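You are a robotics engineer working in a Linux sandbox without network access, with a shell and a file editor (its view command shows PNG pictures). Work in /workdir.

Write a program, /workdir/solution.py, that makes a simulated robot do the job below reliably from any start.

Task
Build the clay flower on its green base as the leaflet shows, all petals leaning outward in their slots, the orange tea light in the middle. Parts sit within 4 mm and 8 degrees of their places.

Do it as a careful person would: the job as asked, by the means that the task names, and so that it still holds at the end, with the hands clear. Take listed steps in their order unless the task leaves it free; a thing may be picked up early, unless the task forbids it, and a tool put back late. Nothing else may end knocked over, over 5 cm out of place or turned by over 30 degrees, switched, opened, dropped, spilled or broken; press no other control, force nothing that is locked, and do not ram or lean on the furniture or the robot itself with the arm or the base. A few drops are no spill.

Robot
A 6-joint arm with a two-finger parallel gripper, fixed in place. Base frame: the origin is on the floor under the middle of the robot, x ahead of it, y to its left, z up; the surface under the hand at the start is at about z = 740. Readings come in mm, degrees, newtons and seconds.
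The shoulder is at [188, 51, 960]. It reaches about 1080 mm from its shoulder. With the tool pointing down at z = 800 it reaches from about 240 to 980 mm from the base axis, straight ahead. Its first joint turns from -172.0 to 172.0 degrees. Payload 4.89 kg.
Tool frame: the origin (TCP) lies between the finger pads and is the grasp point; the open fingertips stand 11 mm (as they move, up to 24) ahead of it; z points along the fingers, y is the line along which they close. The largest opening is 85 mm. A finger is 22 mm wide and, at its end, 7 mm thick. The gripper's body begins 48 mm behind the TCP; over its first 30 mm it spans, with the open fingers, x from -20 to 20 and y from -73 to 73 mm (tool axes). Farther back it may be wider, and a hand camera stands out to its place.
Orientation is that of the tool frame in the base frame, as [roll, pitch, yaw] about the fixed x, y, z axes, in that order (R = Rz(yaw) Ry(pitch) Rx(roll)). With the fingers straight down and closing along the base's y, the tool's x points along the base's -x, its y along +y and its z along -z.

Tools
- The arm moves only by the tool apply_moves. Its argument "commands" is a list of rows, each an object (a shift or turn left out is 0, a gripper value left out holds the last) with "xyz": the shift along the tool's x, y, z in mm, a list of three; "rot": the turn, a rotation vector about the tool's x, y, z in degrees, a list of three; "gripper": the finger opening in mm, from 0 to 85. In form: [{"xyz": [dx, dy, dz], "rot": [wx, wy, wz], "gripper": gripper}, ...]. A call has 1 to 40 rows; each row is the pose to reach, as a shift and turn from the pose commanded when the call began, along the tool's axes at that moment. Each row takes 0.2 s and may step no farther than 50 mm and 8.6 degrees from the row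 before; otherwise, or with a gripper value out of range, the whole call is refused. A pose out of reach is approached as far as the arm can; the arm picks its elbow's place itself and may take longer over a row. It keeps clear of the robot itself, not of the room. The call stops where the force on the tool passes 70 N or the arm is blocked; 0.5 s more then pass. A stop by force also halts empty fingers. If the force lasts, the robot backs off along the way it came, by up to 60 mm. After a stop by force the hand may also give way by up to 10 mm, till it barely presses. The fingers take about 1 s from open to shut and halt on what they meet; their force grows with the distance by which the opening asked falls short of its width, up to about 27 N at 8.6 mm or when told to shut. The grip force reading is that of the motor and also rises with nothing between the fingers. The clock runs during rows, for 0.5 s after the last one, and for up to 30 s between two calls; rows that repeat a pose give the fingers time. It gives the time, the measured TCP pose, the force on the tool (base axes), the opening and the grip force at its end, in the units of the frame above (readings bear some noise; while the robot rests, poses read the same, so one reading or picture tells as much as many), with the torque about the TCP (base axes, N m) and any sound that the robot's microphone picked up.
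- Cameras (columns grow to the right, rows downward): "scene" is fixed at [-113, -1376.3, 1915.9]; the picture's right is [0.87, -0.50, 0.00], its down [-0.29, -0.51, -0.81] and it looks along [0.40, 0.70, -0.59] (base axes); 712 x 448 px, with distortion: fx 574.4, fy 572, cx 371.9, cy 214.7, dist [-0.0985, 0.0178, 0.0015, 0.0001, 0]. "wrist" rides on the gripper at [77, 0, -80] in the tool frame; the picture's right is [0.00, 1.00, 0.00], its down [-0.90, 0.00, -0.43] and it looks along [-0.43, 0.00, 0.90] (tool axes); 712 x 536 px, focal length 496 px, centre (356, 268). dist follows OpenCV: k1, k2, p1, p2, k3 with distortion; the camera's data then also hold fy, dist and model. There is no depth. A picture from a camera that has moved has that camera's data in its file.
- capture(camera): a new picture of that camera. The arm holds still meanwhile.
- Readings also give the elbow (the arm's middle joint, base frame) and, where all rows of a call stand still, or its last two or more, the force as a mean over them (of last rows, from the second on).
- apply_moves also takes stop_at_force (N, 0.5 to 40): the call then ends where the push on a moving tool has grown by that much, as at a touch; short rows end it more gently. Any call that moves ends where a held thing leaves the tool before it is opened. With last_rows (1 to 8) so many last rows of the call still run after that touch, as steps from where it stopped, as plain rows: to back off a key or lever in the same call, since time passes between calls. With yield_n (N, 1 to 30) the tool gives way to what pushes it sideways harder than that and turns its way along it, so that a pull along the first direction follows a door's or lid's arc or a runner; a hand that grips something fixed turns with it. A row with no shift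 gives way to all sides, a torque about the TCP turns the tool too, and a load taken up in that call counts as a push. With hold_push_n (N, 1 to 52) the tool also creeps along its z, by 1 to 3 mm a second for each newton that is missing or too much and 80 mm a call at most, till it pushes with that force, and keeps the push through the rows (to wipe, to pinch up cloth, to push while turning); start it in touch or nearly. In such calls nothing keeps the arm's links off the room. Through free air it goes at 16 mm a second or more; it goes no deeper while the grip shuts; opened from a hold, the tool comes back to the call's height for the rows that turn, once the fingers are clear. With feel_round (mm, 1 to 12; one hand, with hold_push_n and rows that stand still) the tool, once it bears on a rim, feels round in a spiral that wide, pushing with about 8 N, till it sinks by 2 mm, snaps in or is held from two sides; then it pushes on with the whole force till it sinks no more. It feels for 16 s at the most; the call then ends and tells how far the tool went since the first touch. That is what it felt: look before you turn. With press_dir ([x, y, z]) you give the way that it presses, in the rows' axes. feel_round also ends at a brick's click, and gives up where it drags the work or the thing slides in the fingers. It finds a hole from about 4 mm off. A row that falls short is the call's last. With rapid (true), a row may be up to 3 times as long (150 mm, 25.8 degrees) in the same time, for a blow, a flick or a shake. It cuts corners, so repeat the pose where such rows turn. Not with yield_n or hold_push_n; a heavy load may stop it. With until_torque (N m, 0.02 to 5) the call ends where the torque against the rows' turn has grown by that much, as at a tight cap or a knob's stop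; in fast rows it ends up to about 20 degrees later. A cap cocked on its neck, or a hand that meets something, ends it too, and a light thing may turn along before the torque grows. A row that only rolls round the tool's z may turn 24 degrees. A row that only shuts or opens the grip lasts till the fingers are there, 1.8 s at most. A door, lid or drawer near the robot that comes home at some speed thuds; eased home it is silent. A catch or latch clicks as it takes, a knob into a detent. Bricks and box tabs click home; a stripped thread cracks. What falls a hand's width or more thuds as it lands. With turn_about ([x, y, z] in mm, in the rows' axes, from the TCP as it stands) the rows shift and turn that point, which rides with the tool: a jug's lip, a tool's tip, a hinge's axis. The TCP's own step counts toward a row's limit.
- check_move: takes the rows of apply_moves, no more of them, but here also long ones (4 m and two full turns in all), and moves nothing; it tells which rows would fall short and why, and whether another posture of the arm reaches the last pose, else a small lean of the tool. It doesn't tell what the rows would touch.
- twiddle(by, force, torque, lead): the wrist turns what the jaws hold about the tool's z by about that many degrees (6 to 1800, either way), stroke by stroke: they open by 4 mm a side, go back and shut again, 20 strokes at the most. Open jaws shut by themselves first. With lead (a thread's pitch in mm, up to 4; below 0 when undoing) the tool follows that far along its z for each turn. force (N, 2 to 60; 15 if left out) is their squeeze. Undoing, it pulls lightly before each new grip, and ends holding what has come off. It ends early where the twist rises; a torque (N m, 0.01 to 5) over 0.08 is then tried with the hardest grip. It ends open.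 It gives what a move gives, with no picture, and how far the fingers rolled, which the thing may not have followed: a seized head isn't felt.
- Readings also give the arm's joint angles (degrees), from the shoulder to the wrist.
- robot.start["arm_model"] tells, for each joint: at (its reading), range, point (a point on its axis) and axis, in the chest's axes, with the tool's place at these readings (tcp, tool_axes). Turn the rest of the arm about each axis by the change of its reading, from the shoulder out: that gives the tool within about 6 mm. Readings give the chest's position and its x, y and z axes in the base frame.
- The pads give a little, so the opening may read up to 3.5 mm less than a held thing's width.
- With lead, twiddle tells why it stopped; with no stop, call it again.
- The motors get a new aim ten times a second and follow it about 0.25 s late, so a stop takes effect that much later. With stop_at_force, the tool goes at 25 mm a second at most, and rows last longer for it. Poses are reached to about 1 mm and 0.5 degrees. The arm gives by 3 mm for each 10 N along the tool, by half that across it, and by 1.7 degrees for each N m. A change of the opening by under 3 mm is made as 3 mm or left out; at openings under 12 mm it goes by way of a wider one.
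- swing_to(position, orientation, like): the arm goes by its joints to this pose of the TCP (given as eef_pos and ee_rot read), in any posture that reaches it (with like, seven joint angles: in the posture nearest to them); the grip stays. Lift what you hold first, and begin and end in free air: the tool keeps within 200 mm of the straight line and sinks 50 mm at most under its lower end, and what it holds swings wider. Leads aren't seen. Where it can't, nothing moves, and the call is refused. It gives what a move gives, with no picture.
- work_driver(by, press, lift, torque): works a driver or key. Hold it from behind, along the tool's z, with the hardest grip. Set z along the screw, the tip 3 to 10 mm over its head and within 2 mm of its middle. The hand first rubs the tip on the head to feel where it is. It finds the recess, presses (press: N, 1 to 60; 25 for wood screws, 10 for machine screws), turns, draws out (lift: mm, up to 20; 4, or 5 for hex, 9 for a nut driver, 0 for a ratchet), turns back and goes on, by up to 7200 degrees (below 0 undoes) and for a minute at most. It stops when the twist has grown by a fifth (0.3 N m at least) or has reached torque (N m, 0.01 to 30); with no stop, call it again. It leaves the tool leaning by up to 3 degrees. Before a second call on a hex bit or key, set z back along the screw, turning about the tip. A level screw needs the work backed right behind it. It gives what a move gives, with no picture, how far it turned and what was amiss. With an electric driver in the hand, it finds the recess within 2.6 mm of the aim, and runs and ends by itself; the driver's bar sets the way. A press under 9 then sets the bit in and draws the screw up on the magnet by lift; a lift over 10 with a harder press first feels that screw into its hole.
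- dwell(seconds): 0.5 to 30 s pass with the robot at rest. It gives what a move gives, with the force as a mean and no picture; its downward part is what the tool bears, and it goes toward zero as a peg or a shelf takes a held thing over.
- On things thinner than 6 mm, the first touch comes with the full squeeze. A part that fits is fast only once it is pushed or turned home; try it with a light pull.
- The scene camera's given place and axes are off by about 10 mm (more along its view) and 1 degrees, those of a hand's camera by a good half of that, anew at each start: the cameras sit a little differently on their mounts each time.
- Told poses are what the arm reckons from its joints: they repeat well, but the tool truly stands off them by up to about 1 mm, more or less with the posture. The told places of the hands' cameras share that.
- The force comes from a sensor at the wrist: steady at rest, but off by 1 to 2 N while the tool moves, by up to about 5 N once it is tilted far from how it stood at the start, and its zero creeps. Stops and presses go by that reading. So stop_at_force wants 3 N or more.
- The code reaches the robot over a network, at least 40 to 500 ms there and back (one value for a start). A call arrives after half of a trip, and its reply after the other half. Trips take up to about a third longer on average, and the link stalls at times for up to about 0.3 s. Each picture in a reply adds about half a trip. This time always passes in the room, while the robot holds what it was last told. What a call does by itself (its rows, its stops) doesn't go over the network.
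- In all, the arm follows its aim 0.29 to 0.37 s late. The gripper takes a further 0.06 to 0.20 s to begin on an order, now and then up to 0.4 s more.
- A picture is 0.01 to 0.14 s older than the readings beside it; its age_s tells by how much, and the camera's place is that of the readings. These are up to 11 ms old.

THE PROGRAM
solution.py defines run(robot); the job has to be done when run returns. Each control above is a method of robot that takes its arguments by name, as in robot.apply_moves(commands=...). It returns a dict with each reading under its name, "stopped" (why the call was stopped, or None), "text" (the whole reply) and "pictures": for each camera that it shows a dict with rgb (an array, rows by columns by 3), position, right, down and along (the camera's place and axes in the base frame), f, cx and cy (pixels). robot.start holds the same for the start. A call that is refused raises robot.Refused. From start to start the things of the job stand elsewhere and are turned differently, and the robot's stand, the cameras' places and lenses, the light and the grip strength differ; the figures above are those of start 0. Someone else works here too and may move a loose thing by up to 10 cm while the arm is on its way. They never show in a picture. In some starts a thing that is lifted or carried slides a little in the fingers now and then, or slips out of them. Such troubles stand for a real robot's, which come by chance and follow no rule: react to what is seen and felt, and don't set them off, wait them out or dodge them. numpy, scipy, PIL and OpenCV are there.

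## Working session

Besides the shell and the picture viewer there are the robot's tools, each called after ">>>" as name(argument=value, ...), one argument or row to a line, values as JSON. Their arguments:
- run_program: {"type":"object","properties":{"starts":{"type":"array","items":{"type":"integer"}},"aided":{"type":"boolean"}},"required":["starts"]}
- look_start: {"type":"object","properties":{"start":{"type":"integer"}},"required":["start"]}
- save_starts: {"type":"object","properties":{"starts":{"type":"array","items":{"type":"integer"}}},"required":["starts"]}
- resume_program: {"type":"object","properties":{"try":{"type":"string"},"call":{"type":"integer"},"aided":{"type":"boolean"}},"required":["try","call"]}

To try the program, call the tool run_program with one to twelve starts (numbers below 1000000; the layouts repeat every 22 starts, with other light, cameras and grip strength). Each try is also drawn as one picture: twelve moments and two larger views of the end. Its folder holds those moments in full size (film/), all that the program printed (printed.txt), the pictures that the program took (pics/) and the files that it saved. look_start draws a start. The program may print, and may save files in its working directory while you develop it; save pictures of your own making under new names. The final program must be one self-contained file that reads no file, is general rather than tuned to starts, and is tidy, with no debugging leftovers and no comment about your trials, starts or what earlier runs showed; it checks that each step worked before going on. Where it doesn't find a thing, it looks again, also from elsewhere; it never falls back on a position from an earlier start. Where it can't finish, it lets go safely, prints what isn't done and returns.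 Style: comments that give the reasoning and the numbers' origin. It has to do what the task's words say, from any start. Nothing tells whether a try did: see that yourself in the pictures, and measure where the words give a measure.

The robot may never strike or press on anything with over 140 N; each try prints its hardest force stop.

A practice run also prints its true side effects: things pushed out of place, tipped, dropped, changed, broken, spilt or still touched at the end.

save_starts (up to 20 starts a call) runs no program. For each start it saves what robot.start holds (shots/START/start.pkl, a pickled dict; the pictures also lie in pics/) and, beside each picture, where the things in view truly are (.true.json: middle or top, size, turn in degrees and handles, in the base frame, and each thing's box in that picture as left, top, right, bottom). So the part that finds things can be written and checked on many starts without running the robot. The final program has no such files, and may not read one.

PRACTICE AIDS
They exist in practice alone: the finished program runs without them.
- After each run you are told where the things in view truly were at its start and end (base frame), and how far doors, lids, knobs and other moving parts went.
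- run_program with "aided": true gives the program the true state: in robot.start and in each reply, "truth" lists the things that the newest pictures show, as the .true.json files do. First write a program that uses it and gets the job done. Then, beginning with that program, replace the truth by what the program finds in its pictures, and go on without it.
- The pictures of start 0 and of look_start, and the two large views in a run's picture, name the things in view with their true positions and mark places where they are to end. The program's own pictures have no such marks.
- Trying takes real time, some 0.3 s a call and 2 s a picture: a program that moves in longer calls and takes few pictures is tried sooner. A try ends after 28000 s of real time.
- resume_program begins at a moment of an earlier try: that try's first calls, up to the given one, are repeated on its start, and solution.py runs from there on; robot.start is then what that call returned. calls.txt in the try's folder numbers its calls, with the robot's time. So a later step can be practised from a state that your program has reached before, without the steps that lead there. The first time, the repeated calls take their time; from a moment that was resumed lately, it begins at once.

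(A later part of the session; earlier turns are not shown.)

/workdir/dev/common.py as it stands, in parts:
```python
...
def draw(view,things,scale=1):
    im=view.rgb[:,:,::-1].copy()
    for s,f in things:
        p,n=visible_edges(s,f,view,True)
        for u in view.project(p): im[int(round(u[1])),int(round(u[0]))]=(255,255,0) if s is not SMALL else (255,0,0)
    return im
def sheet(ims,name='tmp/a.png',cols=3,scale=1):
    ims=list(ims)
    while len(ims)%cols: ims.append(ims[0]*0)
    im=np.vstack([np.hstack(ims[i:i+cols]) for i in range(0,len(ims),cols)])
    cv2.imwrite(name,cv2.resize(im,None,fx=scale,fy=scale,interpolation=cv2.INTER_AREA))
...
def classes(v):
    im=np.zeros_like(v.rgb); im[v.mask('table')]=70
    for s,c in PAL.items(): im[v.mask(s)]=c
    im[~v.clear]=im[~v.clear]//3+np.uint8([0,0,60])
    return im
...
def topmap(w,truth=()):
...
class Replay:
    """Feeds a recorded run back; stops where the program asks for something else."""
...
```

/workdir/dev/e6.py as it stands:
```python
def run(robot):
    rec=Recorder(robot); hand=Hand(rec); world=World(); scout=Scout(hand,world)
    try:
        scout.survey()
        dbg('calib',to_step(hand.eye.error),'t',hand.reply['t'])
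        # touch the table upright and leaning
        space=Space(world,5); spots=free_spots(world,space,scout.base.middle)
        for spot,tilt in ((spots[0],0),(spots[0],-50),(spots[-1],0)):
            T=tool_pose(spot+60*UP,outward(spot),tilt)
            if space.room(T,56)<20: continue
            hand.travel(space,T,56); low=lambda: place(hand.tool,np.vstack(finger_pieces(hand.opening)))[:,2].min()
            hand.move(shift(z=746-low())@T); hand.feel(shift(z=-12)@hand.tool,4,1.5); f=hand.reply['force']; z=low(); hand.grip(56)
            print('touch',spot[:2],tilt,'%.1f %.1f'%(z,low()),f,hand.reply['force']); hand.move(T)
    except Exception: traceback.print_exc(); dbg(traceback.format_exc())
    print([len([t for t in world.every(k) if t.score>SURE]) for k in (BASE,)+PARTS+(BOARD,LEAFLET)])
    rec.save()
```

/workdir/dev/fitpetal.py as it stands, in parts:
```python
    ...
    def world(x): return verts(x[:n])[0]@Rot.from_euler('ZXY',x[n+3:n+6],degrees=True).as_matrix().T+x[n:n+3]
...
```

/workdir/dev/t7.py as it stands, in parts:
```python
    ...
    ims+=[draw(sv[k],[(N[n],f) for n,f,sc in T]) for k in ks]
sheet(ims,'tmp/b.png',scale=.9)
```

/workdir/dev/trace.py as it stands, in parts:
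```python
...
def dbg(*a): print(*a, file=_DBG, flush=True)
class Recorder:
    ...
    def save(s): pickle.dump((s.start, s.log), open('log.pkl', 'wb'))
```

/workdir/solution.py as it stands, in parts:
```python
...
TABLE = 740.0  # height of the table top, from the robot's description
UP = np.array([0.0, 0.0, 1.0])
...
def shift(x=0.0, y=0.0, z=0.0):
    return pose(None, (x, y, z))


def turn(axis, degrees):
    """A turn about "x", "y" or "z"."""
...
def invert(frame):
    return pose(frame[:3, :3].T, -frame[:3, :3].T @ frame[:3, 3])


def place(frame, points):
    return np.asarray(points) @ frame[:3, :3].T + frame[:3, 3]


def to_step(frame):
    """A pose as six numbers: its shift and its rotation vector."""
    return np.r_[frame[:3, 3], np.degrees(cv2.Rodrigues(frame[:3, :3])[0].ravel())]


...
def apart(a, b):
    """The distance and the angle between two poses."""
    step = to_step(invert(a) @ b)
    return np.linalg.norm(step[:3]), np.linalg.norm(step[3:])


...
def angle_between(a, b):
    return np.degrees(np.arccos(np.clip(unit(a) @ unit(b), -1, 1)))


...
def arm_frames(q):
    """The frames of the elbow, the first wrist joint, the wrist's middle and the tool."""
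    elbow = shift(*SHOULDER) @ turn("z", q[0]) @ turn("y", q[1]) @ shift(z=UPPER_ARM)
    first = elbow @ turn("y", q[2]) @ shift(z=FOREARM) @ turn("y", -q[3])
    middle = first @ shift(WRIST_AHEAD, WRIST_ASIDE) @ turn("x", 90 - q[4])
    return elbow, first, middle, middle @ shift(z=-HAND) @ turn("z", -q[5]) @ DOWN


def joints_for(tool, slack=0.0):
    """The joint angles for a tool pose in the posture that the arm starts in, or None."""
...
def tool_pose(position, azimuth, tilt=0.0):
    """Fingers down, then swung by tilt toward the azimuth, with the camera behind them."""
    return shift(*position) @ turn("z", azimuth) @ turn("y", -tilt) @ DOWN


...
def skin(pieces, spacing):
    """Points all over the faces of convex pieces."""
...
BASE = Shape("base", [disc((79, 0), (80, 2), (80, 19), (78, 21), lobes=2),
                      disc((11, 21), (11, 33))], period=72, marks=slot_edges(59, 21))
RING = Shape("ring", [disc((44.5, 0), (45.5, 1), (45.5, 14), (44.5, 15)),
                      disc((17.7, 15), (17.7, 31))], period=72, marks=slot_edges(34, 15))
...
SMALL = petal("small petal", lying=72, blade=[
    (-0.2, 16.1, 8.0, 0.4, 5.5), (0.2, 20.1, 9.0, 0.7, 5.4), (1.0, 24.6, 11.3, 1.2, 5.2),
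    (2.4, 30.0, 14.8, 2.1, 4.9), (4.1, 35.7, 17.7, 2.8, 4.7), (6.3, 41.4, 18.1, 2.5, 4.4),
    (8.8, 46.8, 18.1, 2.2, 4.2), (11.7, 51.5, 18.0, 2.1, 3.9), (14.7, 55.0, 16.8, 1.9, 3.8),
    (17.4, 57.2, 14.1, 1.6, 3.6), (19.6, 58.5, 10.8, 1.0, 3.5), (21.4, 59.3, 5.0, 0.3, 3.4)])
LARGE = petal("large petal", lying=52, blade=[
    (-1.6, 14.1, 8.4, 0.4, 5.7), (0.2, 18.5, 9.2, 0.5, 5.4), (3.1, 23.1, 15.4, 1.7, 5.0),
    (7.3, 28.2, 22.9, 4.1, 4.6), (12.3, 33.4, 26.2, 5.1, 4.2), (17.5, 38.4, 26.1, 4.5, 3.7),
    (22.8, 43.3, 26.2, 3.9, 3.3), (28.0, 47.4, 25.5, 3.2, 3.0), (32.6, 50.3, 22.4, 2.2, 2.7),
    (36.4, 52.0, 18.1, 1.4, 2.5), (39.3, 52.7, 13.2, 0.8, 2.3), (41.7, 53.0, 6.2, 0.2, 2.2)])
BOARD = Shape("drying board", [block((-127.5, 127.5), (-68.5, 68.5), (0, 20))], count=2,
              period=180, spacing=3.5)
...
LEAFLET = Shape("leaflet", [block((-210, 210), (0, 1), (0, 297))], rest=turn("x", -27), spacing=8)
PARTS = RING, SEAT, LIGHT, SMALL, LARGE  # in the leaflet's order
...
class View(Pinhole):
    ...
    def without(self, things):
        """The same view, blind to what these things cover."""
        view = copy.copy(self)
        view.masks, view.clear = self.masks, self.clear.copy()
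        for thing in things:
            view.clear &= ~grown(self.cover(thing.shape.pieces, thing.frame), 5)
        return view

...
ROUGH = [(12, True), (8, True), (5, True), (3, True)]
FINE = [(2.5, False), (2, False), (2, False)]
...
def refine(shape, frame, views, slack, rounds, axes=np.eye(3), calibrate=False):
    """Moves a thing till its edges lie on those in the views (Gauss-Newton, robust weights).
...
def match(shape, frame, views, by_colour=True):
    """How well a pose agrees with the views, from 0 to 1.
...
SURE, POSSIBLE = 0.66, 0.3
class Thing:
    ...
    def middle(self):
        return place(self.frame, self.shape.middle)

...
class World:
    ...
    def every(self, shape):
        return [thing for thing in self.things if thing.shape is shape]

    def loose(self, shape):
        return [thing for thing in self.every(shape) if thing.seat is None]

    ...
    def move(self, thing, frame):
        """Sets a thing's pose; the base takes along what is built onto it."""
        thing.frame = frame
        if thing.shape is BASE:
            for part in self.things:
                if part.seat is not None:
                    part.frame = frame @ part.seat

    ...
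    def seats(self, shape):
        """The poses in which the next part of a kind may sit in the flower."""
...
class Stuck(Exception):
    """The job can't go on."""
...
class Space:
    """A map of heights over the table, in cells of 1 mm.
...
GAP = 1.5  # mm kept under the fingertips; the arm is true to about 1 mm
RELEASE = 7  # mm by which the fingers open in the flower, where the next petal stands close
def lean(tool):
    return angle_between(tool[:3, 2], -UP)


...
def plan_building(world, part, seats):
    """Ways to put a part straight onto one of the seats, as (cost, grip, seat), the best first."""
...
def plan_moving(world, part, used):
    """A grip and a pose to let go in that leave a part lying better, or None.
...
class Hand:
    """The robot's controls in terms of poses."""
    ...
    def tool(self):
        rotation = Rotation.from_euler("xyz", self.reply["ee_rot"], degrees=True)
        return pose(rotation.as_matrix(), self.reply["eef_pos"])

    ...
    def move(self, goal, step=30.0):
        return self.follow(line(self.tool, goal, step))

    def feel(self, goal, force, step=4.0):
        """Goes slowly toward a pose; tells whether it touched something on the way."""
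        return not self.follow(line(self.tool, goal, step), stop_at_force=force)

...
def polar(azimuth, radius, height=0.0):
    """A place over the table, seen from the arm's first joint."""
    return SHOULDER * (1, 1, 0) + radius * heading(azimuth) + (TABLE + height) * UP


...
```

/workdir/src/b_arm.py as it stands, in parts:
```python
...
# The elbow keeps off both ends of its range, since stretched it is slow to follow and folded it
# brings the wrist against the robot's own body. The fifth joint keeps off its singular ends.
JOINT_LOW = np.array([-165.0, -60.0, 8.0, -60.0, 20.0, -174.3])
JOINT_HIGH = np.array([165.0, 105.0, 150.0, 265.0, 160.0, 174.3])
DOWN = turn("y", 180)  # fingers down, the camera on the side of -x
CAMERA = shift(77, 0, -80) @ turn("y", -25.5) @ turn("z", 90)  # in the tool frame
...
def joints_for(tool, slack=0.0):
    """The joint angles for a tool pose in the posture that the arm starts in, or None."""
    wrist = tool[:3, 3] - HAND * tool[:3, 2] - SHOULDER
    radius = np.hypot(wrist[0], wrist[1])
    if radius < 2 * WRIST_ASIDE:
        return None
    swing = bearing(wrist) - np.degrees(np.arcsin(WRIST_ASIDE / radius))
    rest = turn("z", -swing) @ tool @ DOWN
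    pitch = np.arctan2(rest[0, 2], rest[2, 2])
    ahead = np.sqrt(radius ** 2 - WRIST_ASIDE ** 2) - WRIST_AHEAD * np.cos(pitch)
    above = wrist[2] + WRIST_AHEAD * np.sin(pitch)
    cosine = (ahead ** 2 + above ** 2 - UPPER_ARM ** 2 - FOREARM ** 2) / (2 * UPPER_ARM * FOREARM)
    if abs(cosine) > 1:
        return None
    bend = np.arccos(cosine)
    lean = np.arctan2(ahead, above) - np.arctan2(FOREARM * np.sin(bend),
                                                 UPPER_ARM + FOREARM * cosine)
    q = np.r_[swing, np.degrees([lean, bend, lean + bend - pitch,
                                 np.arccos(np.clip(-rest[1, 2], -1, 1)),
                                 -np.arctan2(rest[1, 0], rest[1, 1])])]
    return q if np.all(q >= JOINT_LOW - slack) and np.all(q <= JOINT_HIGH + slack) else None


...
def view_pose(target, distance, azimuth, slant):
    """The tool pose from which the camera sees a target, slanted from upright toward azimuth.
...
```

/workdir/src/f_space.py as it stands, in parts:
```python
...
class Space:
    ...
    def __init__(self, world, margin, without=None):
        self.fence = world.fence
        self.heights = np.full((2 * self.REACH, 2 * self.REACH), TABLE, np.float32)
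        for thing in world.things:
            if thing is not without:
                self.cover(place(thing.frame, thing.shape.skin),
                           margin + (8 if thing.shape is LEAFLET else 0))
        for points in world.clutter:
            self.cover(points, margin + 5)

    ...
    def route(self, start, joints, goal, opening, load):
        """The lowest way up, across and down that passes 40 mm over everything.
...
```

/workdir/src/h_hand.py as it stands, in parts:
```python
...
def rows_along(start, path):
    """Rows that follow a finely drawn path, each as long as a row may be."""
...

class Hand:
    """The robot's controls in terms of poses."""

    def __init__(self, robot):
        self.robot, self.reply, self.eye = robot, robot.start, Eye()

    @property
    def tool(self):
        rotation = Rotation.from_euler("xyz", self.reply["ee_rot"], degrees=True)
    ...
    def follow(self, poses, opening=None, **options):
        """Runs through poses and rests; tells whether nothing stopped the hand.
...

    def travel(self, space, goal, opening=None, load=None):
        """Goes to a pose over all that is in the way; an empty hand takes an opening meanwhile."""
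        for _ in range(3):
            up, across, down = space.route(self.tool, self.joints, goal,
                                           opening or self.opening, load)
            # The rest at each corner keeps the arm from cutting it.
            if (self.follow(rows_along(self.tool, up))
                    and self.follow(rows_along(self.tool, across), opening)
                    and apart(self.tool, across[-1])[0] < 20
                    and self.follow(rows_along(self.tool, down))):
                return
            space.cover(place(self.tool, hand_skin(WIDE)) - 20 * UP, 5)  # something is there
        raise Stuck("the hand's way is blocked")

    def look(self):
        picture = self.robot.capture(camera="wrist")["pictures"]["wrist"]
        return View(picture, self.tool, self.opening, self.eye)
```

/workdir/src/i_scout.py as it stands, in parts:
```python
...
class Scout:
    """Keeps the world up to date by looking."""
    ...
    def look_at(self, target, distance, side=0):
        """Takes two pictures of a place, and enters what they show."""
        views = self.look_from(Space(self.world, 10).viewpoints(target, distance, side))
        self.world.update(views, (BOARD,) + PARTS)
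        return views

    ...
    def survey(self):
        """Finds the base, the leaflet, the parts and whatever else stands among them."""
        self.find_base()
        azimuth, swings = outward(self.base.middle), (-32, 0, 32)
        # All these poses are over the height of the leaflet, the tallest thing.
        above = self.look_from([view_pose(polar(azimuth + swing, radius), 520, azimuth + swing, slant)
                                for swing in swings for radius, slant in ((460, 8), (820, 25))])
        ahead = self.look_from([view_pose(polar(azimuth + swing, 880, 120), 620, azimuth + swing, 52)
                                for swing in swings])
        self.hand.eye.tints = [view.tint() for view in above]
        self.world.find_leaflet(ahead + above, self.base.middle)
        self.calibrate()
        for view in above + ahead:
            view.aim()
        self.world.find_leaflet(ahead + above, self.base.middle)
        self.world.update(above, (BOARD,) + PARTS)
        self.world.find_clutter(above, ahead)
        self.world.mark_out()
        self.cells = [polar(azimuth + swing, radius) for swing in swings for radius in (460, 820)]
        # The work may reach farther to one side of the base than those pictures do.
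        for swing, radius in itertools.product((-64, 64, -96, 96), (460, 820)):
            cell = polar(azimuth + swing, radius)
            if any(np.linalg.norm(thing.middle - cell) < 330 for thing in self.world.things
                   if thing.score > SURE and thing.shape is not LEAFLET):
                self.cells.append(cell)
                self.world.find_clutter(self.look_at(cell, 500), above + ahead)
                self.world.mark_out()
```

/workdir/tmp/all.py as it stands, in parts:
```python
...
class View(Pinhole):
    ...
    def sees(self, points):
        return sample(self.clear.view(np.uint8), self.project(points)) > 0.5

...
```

View /workdir/runs/011_start8/film.png

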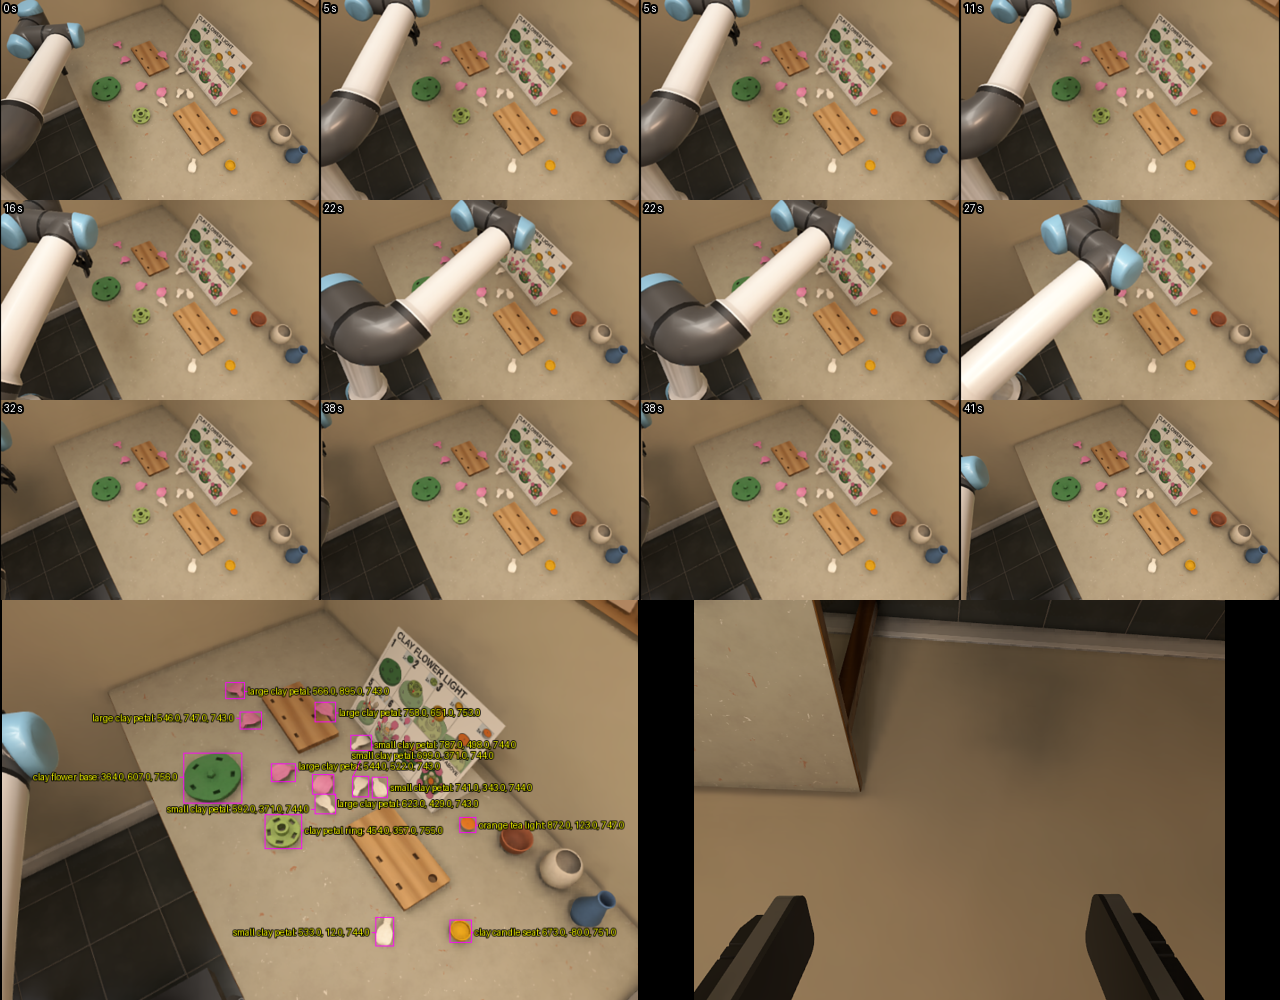

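```bash
cd /workdir; cat > dev/e7.py <<'E'
def run(robot):
    hand=Hand(robot); T0=hand.tool; q0=hand.joints
    def chk(Q,n0):
        rows=[]
        for T in Q:
            st=to_step(invert(T0)@T); rows.append(dict(xyz=st[:3].tolist(),rot=st[3:].tolist()))
        try: r=robot.check_move(commands=rows)
        except robot.Refused as e: return 'REF '+str(e)[:80]
        import re
        t=r['text']; m=re.search(r'row (\d+): ([^;]*);',t)
        if chk.first: dbg(t); chk.first=False
        return (int(m.group(1))-n0-1,m.group(2)[-22:]) if m else None
    chk.first=True
    for q1 in range(-110,150,10):
        a=np.array([q1,30,80,110,90,0.]); P=[arm_frames(q0+(a-q0)*k/6)[3] for k in range(1,7)]
        L=list(range(28,-40,-2)); r=chk(P+[arm_frames(np.array([q1,l,100,l+100,90,0.]))[3] for l in L],6)
        dbg('q1',q1,'first bad lean',(L[r[0]] if r[0]>=0 else 'early',r[1]) if isinstance(r,tuple) else r)
    for az in (-40,0,40,70):
      for sw,tilt in ((0,0),(0,-25),(0,-50),(0,25),(0,50),(90,50),(-90,50),(90,-50),(-90,-50),(150,-50),(150,50),(150,0),(-150,0)):
        R=list(range(600,190,-15)); Q=[tool_pose(polar(az,r,25),az+sw,tilt) for r in R]
        a=joints_for(Q[0],20)
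        if a is None: dbg(az,sw,tilt,'none'); continue
        P=[arm_frames(q0+(a-q0)*k/6)[3] for k in range(1,7)]
        r=chk(P+Q,6); mine=[x for x,T in zip(R,Q) if joints_for(T) is not None]
        dbg(az,sw,tilt,'mine down to',min(mine,default=None),'first bad',(R[r[0]] if r[0]>=0 else 'early',r[1],joints_for(Q[r[0]],30)) if isinstance(r,tuple) else r)
E
cat src/*.py dev/trace.py dev/e7.py > solution.py
```

```text
(no output)
```

>>> run_program(
  starts=[20],
  aided=true,
)

```text
start 20: the program ran to its end; ended at 22 s after 78 calls; force stops 0; side effects: none; picture: runs/012_start20/film.png
truly, at the start (base frame, mm): clay flower base middle [665.0, 148.0, 756.0], turned -92.0 degrees; clay petal ring middle [431.0, 273.0, 755.0], turned 91.0 degrees; clay candle seat middle [801.0, -87.0, 751.0], turned -178.0 degrees; orange tea light middle [546.0, -33.0, 747.0], turned 53.0 degrees; large clay petal middle [569.0, 350.0, 743.0], turned -54.0 degrees; large clay petal middle [849.0, 560.0, 743.0], turned -71.0 degrees; large clay petal middle [508.0, 68.0, 743.0], turned -99.0 degrees; large clay petal middle [795.0, 640.0, 743.0], turned 78.0 degrees; large clay petal middle [473.0, 502.0, 743.0], turned 46.0 degrees; small clay petal middle [437.0, -26.0, 744.0], turned 31.0 degrees; small clay petal middle [626.0, -212.0, 754.0], turned -53.0 degrees; small clay petal middle [816.0, 4.0, 744.0], turned -2.0 degrees; small clay petal middle [906.0, -118.0, 744.0], turned 59.0 degrees; small clay petal middle [802.0, 197.0, 744.0], turned -179.0 degrees; large petal drying board middle [714.0, 442.0, 750.0], turned -90.0 degrees
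truly, at the end (base frame, mm): clay flower base middle [665.0, 148.0, 756.0], turned -92.0 degrees; clay petal ring middle [431.0, 273.0, 755.0], turned 91.0 degrees; clay candle seat middle [801.0, -87.0, 751.0], turned -178.0 degrees; orange tea light middle [546.0, -33.0, 747.0], turned 53.0 degrees; large clay petal middle [569.0, 350.0, 743.0], turned -54.0 degrees; large clay petal middle [849.0, 560.0, 743.0], turned -71.0 degrees; large clay petal middle [508.0, 68.0, 743.0], turned -99.0 degrees; large clay petal middle [795.0, 640.0, 743.0], turned 78.0 degrees; large clay petal middle [473.0, 502.0, 743.0], turned 46.0 degrees; small clay petal middle [437.0, -26.0, 744.0], turned 31.0 degrees; small clay petal middle [626.0, -212.0, 754.0], turned -53.0 degrees; small clay petal middle [816.0, 4.0, 744.0], turned -2.0 degrees; small clay petal middle [906.0, -118.0, 744.0], turned 59.0 degrees; small clay petal middle [802.0, 197.0, 744.0], turned -179.0 degrees; large petal drying board middle [714.0, 442.0, 750.0], turned -90.0 degrees
```

```bash
cd /workdir; cat runs/012_start20/dbg.txt
```

```text
would fall short: row 9, 10, 11, 12, 13, 14, 15, 16, 17, 18, 19, 20, 21, 22, 23, 24, 25, 26, 27, 28, 29, 30, 31, 32, 33, 34, 35, 36, 37, 38, 39, 40 (row 9: the arm would meet the robot's body; short by 20.0 mm and 0.0 degrees; no clear posture reaches the last pose from here; it does with the tool turned by [-14.0, -6.0, 0.0] degrees about the base axes)
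q1 -110 first bad lean (24, " meet the robot's body")
q1 -100 first bad lean (-20, " meet the robot's body")
q1 -90 first bad lean None
q1 -80 first bad lean None
q1 -70 first bad lean None
q1 -60 first bad lean None
q1 -50 first bad lean None
q1 -40 first bad lean None
q1 -30 first bad lean None
q1 -20 first bad lean None
q1 -10 first bad lean None
q1 0 first bad lean None
q1 10 first bad lean None
q1 20 first bad lean None
q1 30 first bad lean (-32, " meet the robot's body")
q1 40 first bad lean (-20, " meet the robot's body")
q1 50 first bad lean (-18, " meet the robot's body")
q1 60 first bad lean (-18, " meet the robot's body")
q1 70 first bad lean (-18, " meet the robot's body")
q1 80 first bad lean (-14, " meet the robot's body")
q1 90 first bad lean (-10, " meet the robot's body")
q1 100 first bad lean (-8, " meet the robot's body")
q1 110 first bad lean (-4, " meet the robot's body")
q1 120 first bad lean (0, " meet the robot's body")
q1 130 first bad lean ('early', " meet the robot's body")
q1 140 first bad lean ('early', " meet the robot's body")
-40 0 0 mine down to 345 first bad (270, " meet the robot's body", array([-69.76,   3.62, 160.46, 164.08,  90.  , -29.76]))
-40 0 -25 mine down to 225 first bad None
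-40 0 -50 mine down to 195 first bad None
-40 0 25 mine down to 450 first bad (375, " meet the robot's body", array([-69.43,  28.07, 160.01, 210.18,  78.02, -27.08]))
-40 0 50 mine down to 480 first bad (540, " meet the robot's body", array([-62.2 ,  49.97, 139.46, 237.24,  73.17, -14.7 ]))
-40 90 50 mine down to 255 first bad (240, " meet the robot's body", array([-103.91,   13.94,  151.08,  118.07,   70.31, -162.53]))
-40 -90 50 mine down to 285 first bad (195, " meet the robot's body", array([-26.32,  28.15, 161.16, 173.57, 138.1 , 110.74]))
-40 90 -50 mine down to 285 first bad (195, " meet the robot's body", array([-26.32,  28.15, 161.16, 173.57, 138.1 , -69.26]))
-40 -90 -50 mine down to 255 first bad (240, " meet the robot's body", array([-103.91,   13.94,  151.08,  118.07,   70.31,   17.47]))
-40 150 -50 mine down to 435 first bad (450, " meet the robot's body", array([ -48.4 ,   53.17,  146.87,  247.97,  106.38, -165.72]))
-40 150 50 mine down to 450 first bad (345, '(1 is at the shoulder)', array([ -65.5 ,   30.73,  116.09,   96.91,   86.56, -177.11]))
-40 150 0 mine down to 345 first bad (285, '(1 is at the shoulder)', array([ -68.05,    5.44,  158.08,  163.52,   90.  , -178.05]))
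-40 -150 0 mine down to 345 first bad ('early', '(1 is at the shoulder)', None)
0 0 0 mine down to 345 first bad (270, " meet the robot's body", array([-29.76,   3.62, 160.46, 164.08,  90.  , -29.76]))
0 0 -25 mine down to 225 first bad None
0 0 -50 mine down to 195 first bad None
0 0 25 mine down to 450 first bad (375, " meet the robot's body", array([-29.43,  28.07, 160.01, 210.18,  78.02, -27.08]))
0 0 50 mine down to 480 first bad (450, " meet the robot's body", None)
0 90 50 mine down to 255 first bad None
0 -90 50 mine down to 285 first bad (195, " meet the robot's body", array([ 13.68,  28.15, 161.16, 173.57, 138.1 , 110.74]))
0 90 -50 mine down to 285 first bad (195, " meet the robot's body", array([ 13.68,  28.15, 161.16, 173.57, 138.1 , -69.26]))
0 -90 -50 mine down to 255 first bad None
0 150 -50 mine down to 435 first bad (405, " meet the robot's body", None)
0 150 50 mine down to 450 first bad (345, '(1 is at the shoulder)', array([ -25.5 ,   30.73,  116.09,   96.91,   86.56, -177.11]))
0 150 0 mine down to 345 first bad (285, '(1 is at the shoulder)', array([ -28.05,    5.44,  158.08,  163.52,   90.  , -178.05]))
0 -150 0 mine down to 345 first bad (270, " meet the robot's body", array([-29.76,   3.62, 160.46, 164.08,  90.  , 120.24]))
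40 0 0 mine down to 345 first bad (270, " meet the robot's body", array([ 10.24,   3.62, 160.46, 164.08,  90.  , -29.76]))
40 0 -25 mine down to 225 first bad None
40 0 -50 mine down to 195 first bad None
40 0 25 mine down to 450 first bad (375, " meet the robot's body", array([ 10.57,  28.07, 160.01, 210.18,  78.02, -27.08]))
40 0 50 mine down to 480 first bad (435, " meet the robot's body", None)
40 90 50 mine down to 255 first bad None
40 -90 50 mine down to 285 first bad (225, " meet the robot's body", array([ 52.12,  28.01, 157.5 , 171.46, 138.5 , 108.48]))
40 90 -50 mine down to 285 first bad (225, " meet the robot's body", array([ 52.12,  28.01, 157.5 , 171.46, 138.5 , -71.52]))
40 -90 -50 mine down to 255 first bad None
40 150 -50 mine down to 435 first bad ('early', '(1 is at the shoulder)', None)
40 150 50 mine down to 450 first bad ('early', '(1 is at the shoulder)', array([  4.  ,  18.65, 140.17, 108.97,  94.59, 176.13]))
40 150 0 mine down to 345 first bad ('early', '(1 is at the shoulder)', None)
40 -150 0 mine down to 345 first bad (270, " meet the robot's body", array([ 10.24,   3.62, 160.46, 164.08,  90.  , 120.24]))
70 0 0 mine down to 345 first bad (270, " meet the robot's body", array([ 40.24,   3.62, 160.46, 164.08,  90.  , -29.76]))
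70 0 -25 mine down to 225 first bad None
70 0 -50 mine down to 195 first bad None
70 0 25 mine down to 450 first bad (375, " meet the robot's body", array([ 40.57,  28.07, 160.01, 210.18,  78.02, -27.08]))
70 0 50 mine down to 480 first bad (480, " meet the robot's body", array([ 42.95,  53.92, 148.52, 249.14,  69.61, -18.17]))
70 90 50 mine down to 255 first bad (225, " meet the robot's body", array([   3.15,   12.83,  152.83,  118.04,   72.47, -164.63]))
70 -90 50 mine down to 285 first bad (195, " meet the robot's body", array([ 83.68,  28.15, 161.16, 173.57, 138.1 , 110.74]))
70 90 -50 mine down to 285 first bad (195, " meet the robot's body", array([ 83.68,  28.15, 161.16, 173.57, 138.1 , -69.26]))
70 -90 -50 mine down to 255 first bad (225, " meet the robot's body", array([  3.15,  12.83, 152.83, 118.04,  72.47,  15.37]))
70 150 -50 mine down to 435 first bad ('early', '(1 is at the shoulder)', None)
70 150 50 mine down to 450 first bad ('early', '(1 is at the shoulder)', array([ 35.42,  19.83, 137.82, 107.74,  93.51, 177.05]))
70 150 0 mine down to 345 first bad ('early', '(1 is at the shoulder)', None)
70 -150 0 mine down to 345 first bad (270, " meet the robot's body", array([ 40.24,   3.62, 160.46, 164.08,  90.  , 120.24]))
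```

```bash
cd /workdir; python3 - <<'E'
p='src/b_arm.py'; s=open(p).read()
s=s.replace('''# brings the wrist against the robot's own body. The fifth joint keeps off its singular ends.
JOINT_LOW = np.array([-165.0, -60.0, 8.0, -60.0, 20.0, -174.3])
JOINT_HIGH = np.array([165.0, 105.0, 150.0, 265.0, 160.0, 174.3])''','''# brings the wrist against the robot's own body. The fifth joint keeps off its singular ends.
# The first two keep the upper arm off the robot's mast, as found with check_move.
JOINT_LOW = np.array([-92.0, -14.0, 8.0, -60.0, 20.0, -174.3])
JOINT_HIGH = np.array([115.0, 105.0, 152.0, 265.0, 160.0, 174.3])''')
s=s.replace('''    return q if np.all(q >= JOINT_LOW - slack) and np.all(q <= JOINT_HIGH + slack) else None
''','''    margins = np.r_[q - JOINT_LOW, JOINT_HIGH - q, q[1] - (q[0] - 110) / 3]
    return q if margins.min() >= -slack else None
''')
open(p,'w').write(s)
p='src/f_space.py'; s=open(p).read()
s=s.replace('''        for thing in world.things:
            if thing is not without:''','''        cv2.circle(self.heights, (self.REACH, self.REACH), 250, TABLE + 70, -1)  # the robot's stand
        for thing in world.things:
            if thing is not without:''')
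open(p,'w').write(s)
p='src/h_hand.py'; s=open(p).read()
old=s[s.index("    def travel("):s.index("    def look(self)")]
new='''    def travel(self, space, goal, opening=None, load=None):
        """Goes to a pose over all that is in the way; tells whether the arm got there.

        An empty hand takes its opening on the way.
        """
        up, across, down = space.route(self.tool, self.joints, goal, opening or self.opening, load)
        # Each leg is a call of its own, so that the arm cuts no corner.
        for leg, grip in (up, None), (across, opening), (down, None):
            if apart(self.tool, leg[-1]) > (0.5, 0.5) or grip:
                if not self.follow(rows_along(self.tool, leg), grip):
                    raise Bumped
                if apart(self.tool, leg[-1])[0] > 20:
                    return False
        return True

'''
s=s.replace(old,new)
s=s.replace('''class Hand:''','''class Bumped(Exception):
    """The hand has met something unseen on its way."""


class Hand:''')
open(p,'w').write(s)
p='src/i_scout.py'; s=open(p).read()
s=s.replace("view_pose(polar(azimuth + swing, 880, 120), 620, azimuth + swing, 52)","view_pose(polar(azimuth + swing, 960, 120), 590, azimuth + swing, 48)")
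open(p,'w').write(s)
E
sed -i 's/if apart(self.tool, leg\[-1\]) > (0.5, 0.5) or grip:/if max(apart(self.tool, leg[-1])) > 0.5 or grip:/' src/h_hand.py
python3 - <<'E'
exec(open('/workdir/dev/common.py').read())
for az in (63,82):
  for sw in (-32,0,32):
    print([joints_for(T) for T in (view_pose(polar(az + sw, 960, 120), 590, az + sw, 48),view_pose(polar(az + sw, 460), 520, az + sw, 8))])
E
cat src/*.py dev/trace.py dev/e6.py > solution.py
```

```text
[array([ 15.73,   1.46,  88.4 , 118.49,  82.55, -13.37]), array([ 15.22,  -2.02,  87.19,  75.06,  92.84, -15.52])]
[array([ 47.73,   1.46,  88.4 , 118.49,  82.55, -13.37]), array([ 47.22,  -2.02,  87.19,  75.06,  92.84, -15.52])]
[array([ 79.73,   1.46,  88.4 , 118.49,  82.55, -13.37]), array([ 79.22,  -2.02,  87.19,  75.06,  92.84, -15.52])]
[array([ 34.73,   1.46,  88.4 , 118.49,  82.55, -13.37]), array([ 34.22,  -2.02,  87.19,  75.06,  92.84, -15.52])]
[array([ 66.73,   1.46,  88.4 , 118.49,  82.55, -13.37]), array([ 66.22,  -2.02,  87.19,  75.06,  92.84, -15.52])]
[array([ 98.73,   1.46,  88.4 , 118.49,  82.55, -13.37]), array([ 98.22,  -2.02,  87.19,  75.06,  92.84, -15.52])]
```

>>> run_program(
  starts=[8],
  aided=true,
)

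```text
start 8: the program ran to its end; ended at 162 s after 81 calls; force stops 0; side effects: none; picture: runs/013_start8/film.png
truly, at the start (base frame, mm): clay flower base middle [364.0, 607.0, 756.0], turned 99.0 degrees; clay petal ring middle [454.0, 357.0, 755.0], turned 177.0 degrees; clay candle seat middle [673.0, -80.0, 751.0], turned 121.0 degrees; orange tea light middle [872.0, 123.0, 747.0], turned 86.0 degrees; large clay petal middle [544.0, 522.0, 743.0], turned 84.0 degrees; large clay petal middle [623.0, 429.0, 743.0], turned 118.0 degrees; large clay petal middle [546.0, 747.0, 743.0], turned -76.0 degrees; large clay petal middle [566.0, 895.0, 743.0], turned 8.0 degrees; large clay petal middle [758.0, 651.0, 753.0], turned 18.0 degrees; small clay petal middle [533.0, 12.0, 744.0], turned 133.0 degrees; small clay petal middle [592.0, 371.0, 744.0], turned 7.0 degrees; small clay petal middle [787.0, 498.0, 744.0], turned -82.0 degrees; small clay petal middle [741.0, 343.0, 744.0], turned 167.0 degrees; small clay petal middle [699.0, 371.0, 744.0], turned -56.0 degrees
truly, at the end (base frame, mm): clay flower base middle [364.0, 607.0, 756.0], turned 99.0 degrees; clay petal ring middle [454.0, 357.0, 755.0], turned 177.0 degrees; clay candle seat middle [673.0, -80.0, 751.0], turned 121.0 degrees; orange tea light middle [872.0, 123.0, 747.0], turned 86.0 degrees; large clay petal middle [544.0, 522.0, 743.0], turned 84.0 degrees; large clay petal middle [623.0, 429.0, 743.0], turned 118.0 degrees; large clay petal middle [546.0, 747.0, 743.0], turned -76.0 degrees; large clay petal middle [566.0, 895.0, 743.0], turned 8.0 degrees; large clay petal middle [758.0, 651.0, 753.0], turned 18.0 degrees; small clay petal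 middle [533.0, 12.0, 744.0], turned 133.0 degrees; small clay petal middle [592.0, 371.0, 744.0], turned 7.0 degrees; small clay petal middle [787.0, 498.0, 744.0], turned -82.0 degrees; small clay petal middle [741.0, 343.0, 744.0], turned 167.0 degrees; small clay petal middle [699.0, 371.0, 744.0], turned -56.0 degrees; small petal drying board middle [664.0, 152.0, 750.0], turned -90.0 degrees; pinch pot middle [935.0, 20.0, 763.0], turned -90.0 degrees
touch [360. 450.] 0 740.0 740.1 [-0.1, -0.1, 0.5] [-0.4, -0.2, 0.4]
touch [360. 450.] -50 740.1 740.1 [1.9, 0.6, 1.7] [1.3, 0.6, 1.3]
touch [510. 120.] 0 740.0 739.9 [-0.2, 0.0, 0.4] [-0.3, 0.2, 0.4]
[1, 1, 1, 1, 5, 5, 2, 1]
```

```bash
cd /workdir; cat >> src/i_scout.py <<'E'

    def search(self, shape, near, side):
        """Looks for a missing part, first round the place where it was last known to be."""
        known = sum(part.score > SURE for part in self.world.every(shape))
        for cell in [near] + sorted(self.cells, key=lambda cell: np.linalg.norm(cell - near)):
            self.look_at(cell, 420, side)
            if sum(part.score > SURE for part in self.world.every(shape)) > known:
                return
E
cat > src/j_job.py <<'E'


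# ---------------------------------------------------------------- the job

HOVER = 35  # mm over a part or its seat, from where the last picture is taken
NUDGED = np.array([4, 4, 0.02, 0.02, 0.02, 3])  # how far a light thing strays on its level
IN_HAND = np.array([3, 0.3, 3, 1.5, 5, 1.5])  # the pads leave a part free only in their plane


class Builder:
    def __init__(self, robot):
        self.hand, self.world = Hand(robot), World()
        self.scout = Scout(self.hand, self.world)
        self.used = collections.Counter()  # how often each pinch has served for the next part
        self.held = None  # the part in the hand, its pose in the tool frame, and its width
        self.last_seen = None

    def build(self):
        self.scout.survey()
        self.last_seen = self.scout.base.middle
        for shape in PARTS:
            while len(self.world.built(shape)) < shape.count:
                self.add_one(shape)

    def add_one(self, shape):
        """Builds in one more part of a kind, in as many goes as it takes."""
        self.used.clear()
        for attempt in range(10):
            part, views = self.choose(shape, side=(0, 60, -60)[attempt % 3])
            plans = plan_building(self.world, part, self.world.seats(shape))
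            if plans and self.used[id(plans[0][1].pinch)] < 2:
                _, grip, seat = plans[0]
                if self.take(part, grip, views) and self.build_in(part, grip, seat):
                    return
            else:
                plan = plan_moving(self.world, part, self.used)
                if plan is None:
                    raise Stuck(f"there is no way to grip a {shape.name}")
                grip, release = plan
                if self.take(part, grip, views):
                    self.set_down(part, grip, release)
            self.used[id(grip.pinch)] += 1
        raise Stuck(f"a {shape.name} won't go into its place")

    def ease(self, part):
        """A cost for taking a part next; easy ones go first, which makes room for the rest."""
        if np.linalg.norm(part.middle - self.scout.base.middle) < 100:
            return -1  # it lies on the flower, and is in the way
        plans = plan_building(self.world, part, self.world.seats(part.shape))
        return plans[0][0] if plans else 99

    def choose(self, shape, side):
        """A loose part whose pose has just been measured from close by, and the views of it."""
        searches = 0
        for _ in range(12):
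            wanted = shape.count - len(self.world.built(shape))
            likely = sorted(self.world.loose(shape), key=lambda part: -part.score)[:wanted]
            sure = [part for part in likely if part.score > SURE]
            if not sure and (searches == 0 or not likely):
                if searches == 3:
                    break
                self.scout.search(shape, likely[0].middle if likely else self.last_seen,
                                  side + 60 * searches)
                searches += 1
                continue
            self.last_seen = (min(sure, key=self.ease) if sure else likely[0]).middle
            views = self.scout.look_at(self.last_seen, 230, side)
            best = max((part.score for part in self.world.loose(shape)), default=0)
            for part in self.world.loose(shape):
                if np.linalg.norm(part.middle - self.last_seen) < 25 and (
                        part.score > SURE or (searches and part.score == best)):
                    return part, views
        raise Stuck(f"a {shape.name} can't be found")

    def take(self, part, grip, views):
        """Picks a part up; tells whether it is in the hand."""
        hand, shape = self.hand, part.shape
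        if not hand.travel(Space(self.world, 10), shift(z=HOVER) @ grip.tool, grip.opening):
            return False
        view = hand.look()
        if match(shape, refine(shape, part.frame, [view], NUDGED, FINE), [view], False) < 0.4:
            return False  # it has been moved meanwhile
        if hand.feel(grip.tool, 5):
            if hand.tool[2, 3] > grip.tool[2, 3] + 3:
                hand.move(shift(z=HOVER) @ hand.tool, 10)
                return False
            hand.move(shift(z=GAP) @ hand.tool)
        hand.grip(grip.width - 12)  # from 8.6 mm short of the width, the squeeze is full
        if hand.opening < max(grip.width - 6, 1.5):
            hand.grip(grip.opening)
            hand.move(shift(z=HOVER) @ hand.tool, 10)
            return False
        self.held = invert(hand.tool) @ part.frame
        self.world.things.remove(part)
        hand.move(shift(z=HOVER) @ hand.tool, 10)
        return True

    def carry(self, part, goal):
        return self.hand.travel(Space(self.world, 10), shift(z=HOVER) @ goal,
                                load=place(self.held, part.shape.skin[::3]))

    def set_down(self, part, grip, release):
        hand = self.hand
        self.carry(part, release)
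        hand.feel(shift(z=-0.5) @ release, 4)
        hand.grip(grip.opening)
        part.frame = hand.tool @ self.held
        self.world.things.append(part)
        hand.move(hand.tool @ shift(z=-30), 10)

    def build_in(self, part, grip, seat):
        hand, shape, base = self.hand, part.shape, self.scout.base
        support = self.world.built(RING)[0] if shape is SMALL else base
        seat = invert(support.frame) @ seat
        self.carry(part, support.frame @ seat @ invert(self.held))
        for attempt in range(4):
            view = hand.look()
            built = [thing for thing in self.world.things if thing.seat is not None]
            part.frame = hand.tool @ self.held
            own = view.without([thing for thing in built if thing.shape is not RING])
            part.frame = refine(shape, part.frame, [own], IN_HAND, ROUGH[1:] + FINE, hand.tool[:3, :3])
            NOTE("held", shape, invert(hand.tool) @ part.frame, self.held, hand, own)
            below = view.without([thing for thing in built + [part] if thing is not support])
            frame = refine(support.shape, support.frame, [below], NUDGED, ROUGH[2:] + FINE)
            NOTE("support", support, frame, below)
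            self.world.move(base, frame @ invert(support.frame) @ base.frame)
            goal = support.frame @ seat @ invert(self.held)
            hand.move(shift(z=20) @ goal)
            touched = hand.feel(shift(z=-5) @ goal, 8, step=2)
            NOTE("insert", touched, hand.tool[:3, 3] - goal[:3, 3], hand.reply["force"])
            if touched and hand.tool[2, 3] - goal[2, 3] < 3:
                hand.grip(grip.width + RELEASE)
                hand.move(shift(z=60) @ hand.tool, 10)
                part.frame = support.frame @ seat
                if shape in (SMALL, LARGE):  # let go, a petal leans out as far as its slot allows
                    part.frame = part.frame @ shift(z=6) @ turn("x", -5) @ shift(z=-6)
                part.seat = invert(base.frame) @ part.frame
                self.world.things.append(part)
                hand.look()
                return True
            hand.move(shift(z=HOVER) @ goal, 10)
        raise Stuck("insertion")


def run(robot):
    builder = Builder(robot)
    try:
        builder.build()
    except Stuck as trouble:
        print("Not done:", trouble)
E
cat > dev/note.py <<'E'


def NOTE(kind, *a):
    if kind == 'held':
        shape, new, old, hand, view = a
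        c = shape.middle; T = hand.tool
        dbg('   held fit: d', place(new, c) - place(old, c), 'rot', to_step(new @ invert(old))[3:], 'edge %.2f>%.2f col %.2f>%.2f' % (
            match(shape, T @ old, [view], False), match(shape, T @ new, [view], False), match(shape, T @ old, [view]), match(shape, T @ new, [view])), 'w', hand.opening)
    elif kind == 'support':
        s, f, view = a
        dbg('   support', s.shape.name, to_step(invert(s.frame) @ f)[[0, 1, 5]], 'edge %.2f' % match(s.shape, f, [view], False))
    else: dbg('  ', kind, *a)
def _wrap(cls, name, say):
    f = getattr(cls, name)
    def g(self, *a, **k):
        r = f(self, *a, **k)
        rec = self.hand.robot
        dbg('#%d t%.0f' % (getattr(rec, 'n', None) or len(rec.log), self.hand.reply['t']), name, say(self, r, *a, **k)); return r
    setattr(cls, name, g)
def _tilt(f): return '%.0f' % angle_between(f[:3, 2], UP)
_wrap(Builder, 'choose', lambda s, r, *a, **k: (r[0].shape.name, r[0].middle.round().tolist(), 'tilt', _tilt(r[0].frame), 'score %.2f' % r[0].score))
_wrap(Builder, 'take', lambda s, r, part, g, *a: '%s toll %.1f cost %.2f lean %.0f cam %.1f width %.1f/%.1f open %.0f' % (r, g.pinch.toll, g.cost, lean(g.tool), g.tool[2, 0], g.width, s.hand.opening, g.opening))
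_wrap(Builder, 'build_in', lambda s, r, *a: r)
_wrap(Builder, 'set_down', lambda s, r, part, g, rel: (part.middle.round().tolist(), 'off rest %.0f' % angle_between(part.frame[2, :3], part.shape.rest[2, :3])))
_wrap(Scout, 'search', lambda s, r, shape, near, *a: (shape.name, near))
_wrap(Scout, 'survey', lambda s, r: ([len([t for t in s.world.every(k) if t.score > SURE]) for k in (BASE,) + PARTS + (BOARD, LEAFLET)], 'calib', to_step(s.hand.eye.error).round(1).tolist(),
      'unsure', [(t.shape.name, t.middle[:2].round().tolist(), round(float(t.score), 2)) for t in s.world.things if t.score <= SURE]))
E
cat > dev/main.py <<'E'
_run = run
def run(robot):
    rec = Recorder(robot)
    try: _run(rec)
    except Exception: print(traceback.format_exc()[-600:]); dbg(traceback.format_exc())
    rec.save()
E
cat > dev/mk.sh <<'E'
cd /workdir; cat src/*.py dev/trace.py dev/note.py dev/main.py > solution.py
E
sh dev/mk.sh
```

```text
(no output)
```

>>> run_program(
  starts=[0],
  aided=true,
)

```text
start 0: the program ran to its end; ended at 287 s after 151 calls; force stops 0; side effects: none; picture: runs/014_start0/film.png
truly, at the start (base frame, mm): clay flower base middle [678.0, -95.0, 756.0], turned 122.0 degrees; clay petal ring middle [322.0, 12.0, 755.0], turned 112.0 degrees; clay candle seat middle [506.0, -411.0, 751.0], turned 147.0 degrees; orange tea light middle [486.0, -71.0, 747.0], turned -178.0 degrees; large clay petal middle [521.0, 373.0, 743.0], turned -50.0 degrees; large clay petal middle [627.0, 70.0, 754.0], turned -15.0 degrees; large clay petal middle [804.0, 331.0, 743.0], turned 99.0 degrees; large clay petal middle [477.0, 87.0, 743.0], turned 141.0 degrees; large clay petal middle [768.0, 67.0, 743.0], turned -175.0 degrees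; small clay petal middle [860.0, -334.0, 744.0], turned -116.0 degrees; small clay petal middle [778.0, -299.0, 744.0], turned -151.0 degrees; small clay petal middle [560.0, -259.0, 744.0], turned -68.0 degrees; small clay petal middle [658.0, -600.0, 744.0], turned -163.0 degrees; small clay petal middle [402.0, -276.0, 744.0], turned 64.0 degrees
truly, at the end (base frame, mm): clay flower base middle [678.0, -95.0, 756.0], turned 122.0 degrees; clay petal ring middle [679.0, -94.0, 776.0], turned 121.0 degrees; clay candle seat middle [679.0, -94.0, 793.0], turned -169.0 degrees; orange tea light middle [678.0, -93.0, 805.0], turned 171.0 degrees; large clay petal middle [521.0, 373.0, 743.0], turned -50.0 degrees; large clay petal middle [627.0, 70.0, 754.0], turned -15.0 degrees; large clay petal middle [477.0, 87.0, 743.0], turned 141.0 degrees; large clay petal middle [768.0, 67.0, 743.0], turned -175.0 degrees; small clay petal middle [860.0, -334.0, 744.0], turned -116.0 degrees; small clay petal middle [778.0, -299.0, 744.0], turned -151.0 degrees; small clay petal middle [560.0, -259.0, 744.0], turned -68.0 degrees; small clay petal middle [658.0, -600.0, 744.0], turned -163.0 degrees; small clay petal middle [402.0, -276.0, 744.0], turned 64.0 degrees; flower leaflet middle [917.0, -59.0, 873.0], turned -90.0 degrees; small petal drying board middle [663.0, -348.0, 750.0], turned -90.0 degrees; large petal drying board middle [664.0, 192.0, 750.0], turned -90.0 degrees
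Not done: there is no way to grip a small petal
```

```bash
cd /workdir; cat runs/014_start0/dbg.txt
```

```text
#70 t125 survey ([1, 1, 1, 1, 6, 5, 2, 1], 'calib', [-0.2, -3.3, -2.4, -0.4, 0.4, -0.1], 'unsure', [('small petal', [1006.0, -655.0], 0.42), ('small petal', [788.0, -926.0], 0.47), ('tea light', [534.0, -850.0], 0.49), ('tea light', [541.0, -851.0], 0.41), ('tea light', [544.0, -852.0], 0.44), ('small petal', [182.0, -779.0], 0.31), ('small petal', [673.0, -1017.0], 0.58), ('small petal', [72.0, 408.0], 0.34), ('small petal', [165.0, 414.0], 0.32)])
#87 t158 search ('ring', array([322.58,  11.25, 755.5 ]))
#93 t171 choose ('ring', [323.0, 11.0, 756.0], 'tilt', '0', 'score 0.59')
#99 t186 take True toll 0.0 cost 0.30 lean 15 cam 0.3 width 35.4/35.3 open 55
   held fit: d [ 0.98 -0.31 -1.16] rot [0.03 0.74 0.31] edge 0.63>0.90 col 0.38>0.86 w 35.3
   support base [ 0.1  -0.24 -0.03] edge 0.95
   #105 F [-1.2, 0.5, -0.8] stopped in row 14: the force on the tool changed by as much as was asked; the commanded pose now lies on the row's line, as far along as the tool got | 
   insert True [ 0.61 -0.09 -0.11] [-1.2, 0.5, -0.8]
#108 t200 build_in True
#114 t214 choose ('candle seat', [506.0, -412.0, 752.0], 'tilt', '1', 'score 0.74')
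#120 t230 take True toll 0.0 cost 0.26 lean 5 cam 0.1 width 47.0/46.8 open 67
   held fit: d [-0.37  0.02  0.45] rot [-0.42 -0.65 -0.01] edge 0.96>0.98 col 0.79>0.81 w 46.8
   support base [-0.14  0.13  0.05] edge 0.93
   #126 F [-0.4, 1.0, -0.3] stopped in row 13: the force on the tool changed by as much as was asked; the commanded pose now lies on the row's line, as far along as the tool got | 
   insert True [ 0.08 -0.03  1.07] [-0.4, 1.0, -0.3]
#129 t244 build_in True
#135 t256 choose ('tea light', [486.0, -71.0, 748.0], 'tilt', '0', 'score 0.89')
#142 t273 take True toll 0.0 cost 0.31 lean 0 cam 0.0 width 38.0/38.5 open 58
   held fit: d [ 1.3   0.18 -0.82] rot [0.1  0.41 0.  ] edge 0.57>0.97 col 0.55>0.95 w 38.5
   support base [-0.07  0.24 -0.01] edge 0.92
   #148 F [0.3, 1.2, 1.3] stopped in row 13: the force on the tool changed by as much as was asked; the commanded pose now lies on the row's line, as far along as the tool got | 
   insert True [-0.07  0.38  1.49] [0.3, 1.2, 1.3]
#151 t286 build_in True
#151 t286 choose ('small petal', [788.0, -936.0, 744.0], 'tilt', '72', 'score 0.86')
```

```bash
cd /workdir; cat > dev/rp.py <<'E'
"""replay a run with the present code: rp.py RUN [until]"""
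exec(open('/workdir/dev/common.py').read())
exec(open('/workdir/dev/note.py').read())
VIEWS=[]
_look=Hand.look
def _l(self):
    v=_look(self); v.n=self.robot.n; VIEWS.append(v); return v
Hand.look=_l
def replay(run,until=10**9,strict=True):
    VIEWS.clear(); r=Replay(run,strict,until); b=Builder(r)
    try: b.build()
    except (Diverged,Stuck) as e: print('END',type(e).__name__,e)
    return b
def at(n): return min(VIEWS,key=lambda v:abs(v.n-n))
def show(v,w): return draw(v,[(t.shape,t.frame) for t in w.things if (place(invert(v.frame),place(t.frame,t.shape.corners))[:,2]>0).all()])
E
cat > dev/t9.py <<'E'
exec(open('dev/rp.py').read())
b=replay('014_start0',93)
print([v.n for v in VIEWS])
ims=[show(v,b.world) for v in VIEWS if v.sees(np.array([[788,-936,744.]]))[0]][:3]
ims+=[show(VIEWS[-1],b.world),classes(VIEWS[-1]),show(VIEWS[-2],b.world)]
sheet(ims,scale=.8)
cv2.imwrite('tmp/b.png',topmap(b.world))
E
python3 dev/t9.py
```

```text
#70 t125 survey ([1, 1, 1, 1, 6, 5, 2, 1], 'calib', [-0.2, -3.3, -2.4, -0.4, 0.4, -0.1], 'unsure', [('small petal', [1006.0, -655.0], 0.42), ('small petal', [788.0, -926.0], 0.47), ('tea light', [534.0, -850.0], 0.49), ('tea light', [541.0, -851.0], 0.41), ('tea light', [544.0, -852.0], 0.44), ('small petal', [182.0, -779.0], 0.31), ('small petal', [673.0, -1017.0], 0.58), ('small petal', [72.0, 408.0], 0.34), ('small petal', [165.0, 414.0], 0.32)])
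#87 t158 search ('ring', array([322.58,  11.25, 755.5 ]))
#93 t171 choose ('ring', [323.0, 11.0, 756.0], 'tilt', '0', 'score 0.59')
END Diverged 93
[3, 6, 9, 12, 15, 18, 21, 24, 27, 30, 33, 36, 39, 41, 44, 47, 50, 53, 56, 59, 62, 64, 67, 70, 73, 75, 78, 81, 84, 87, 90, 93]
```

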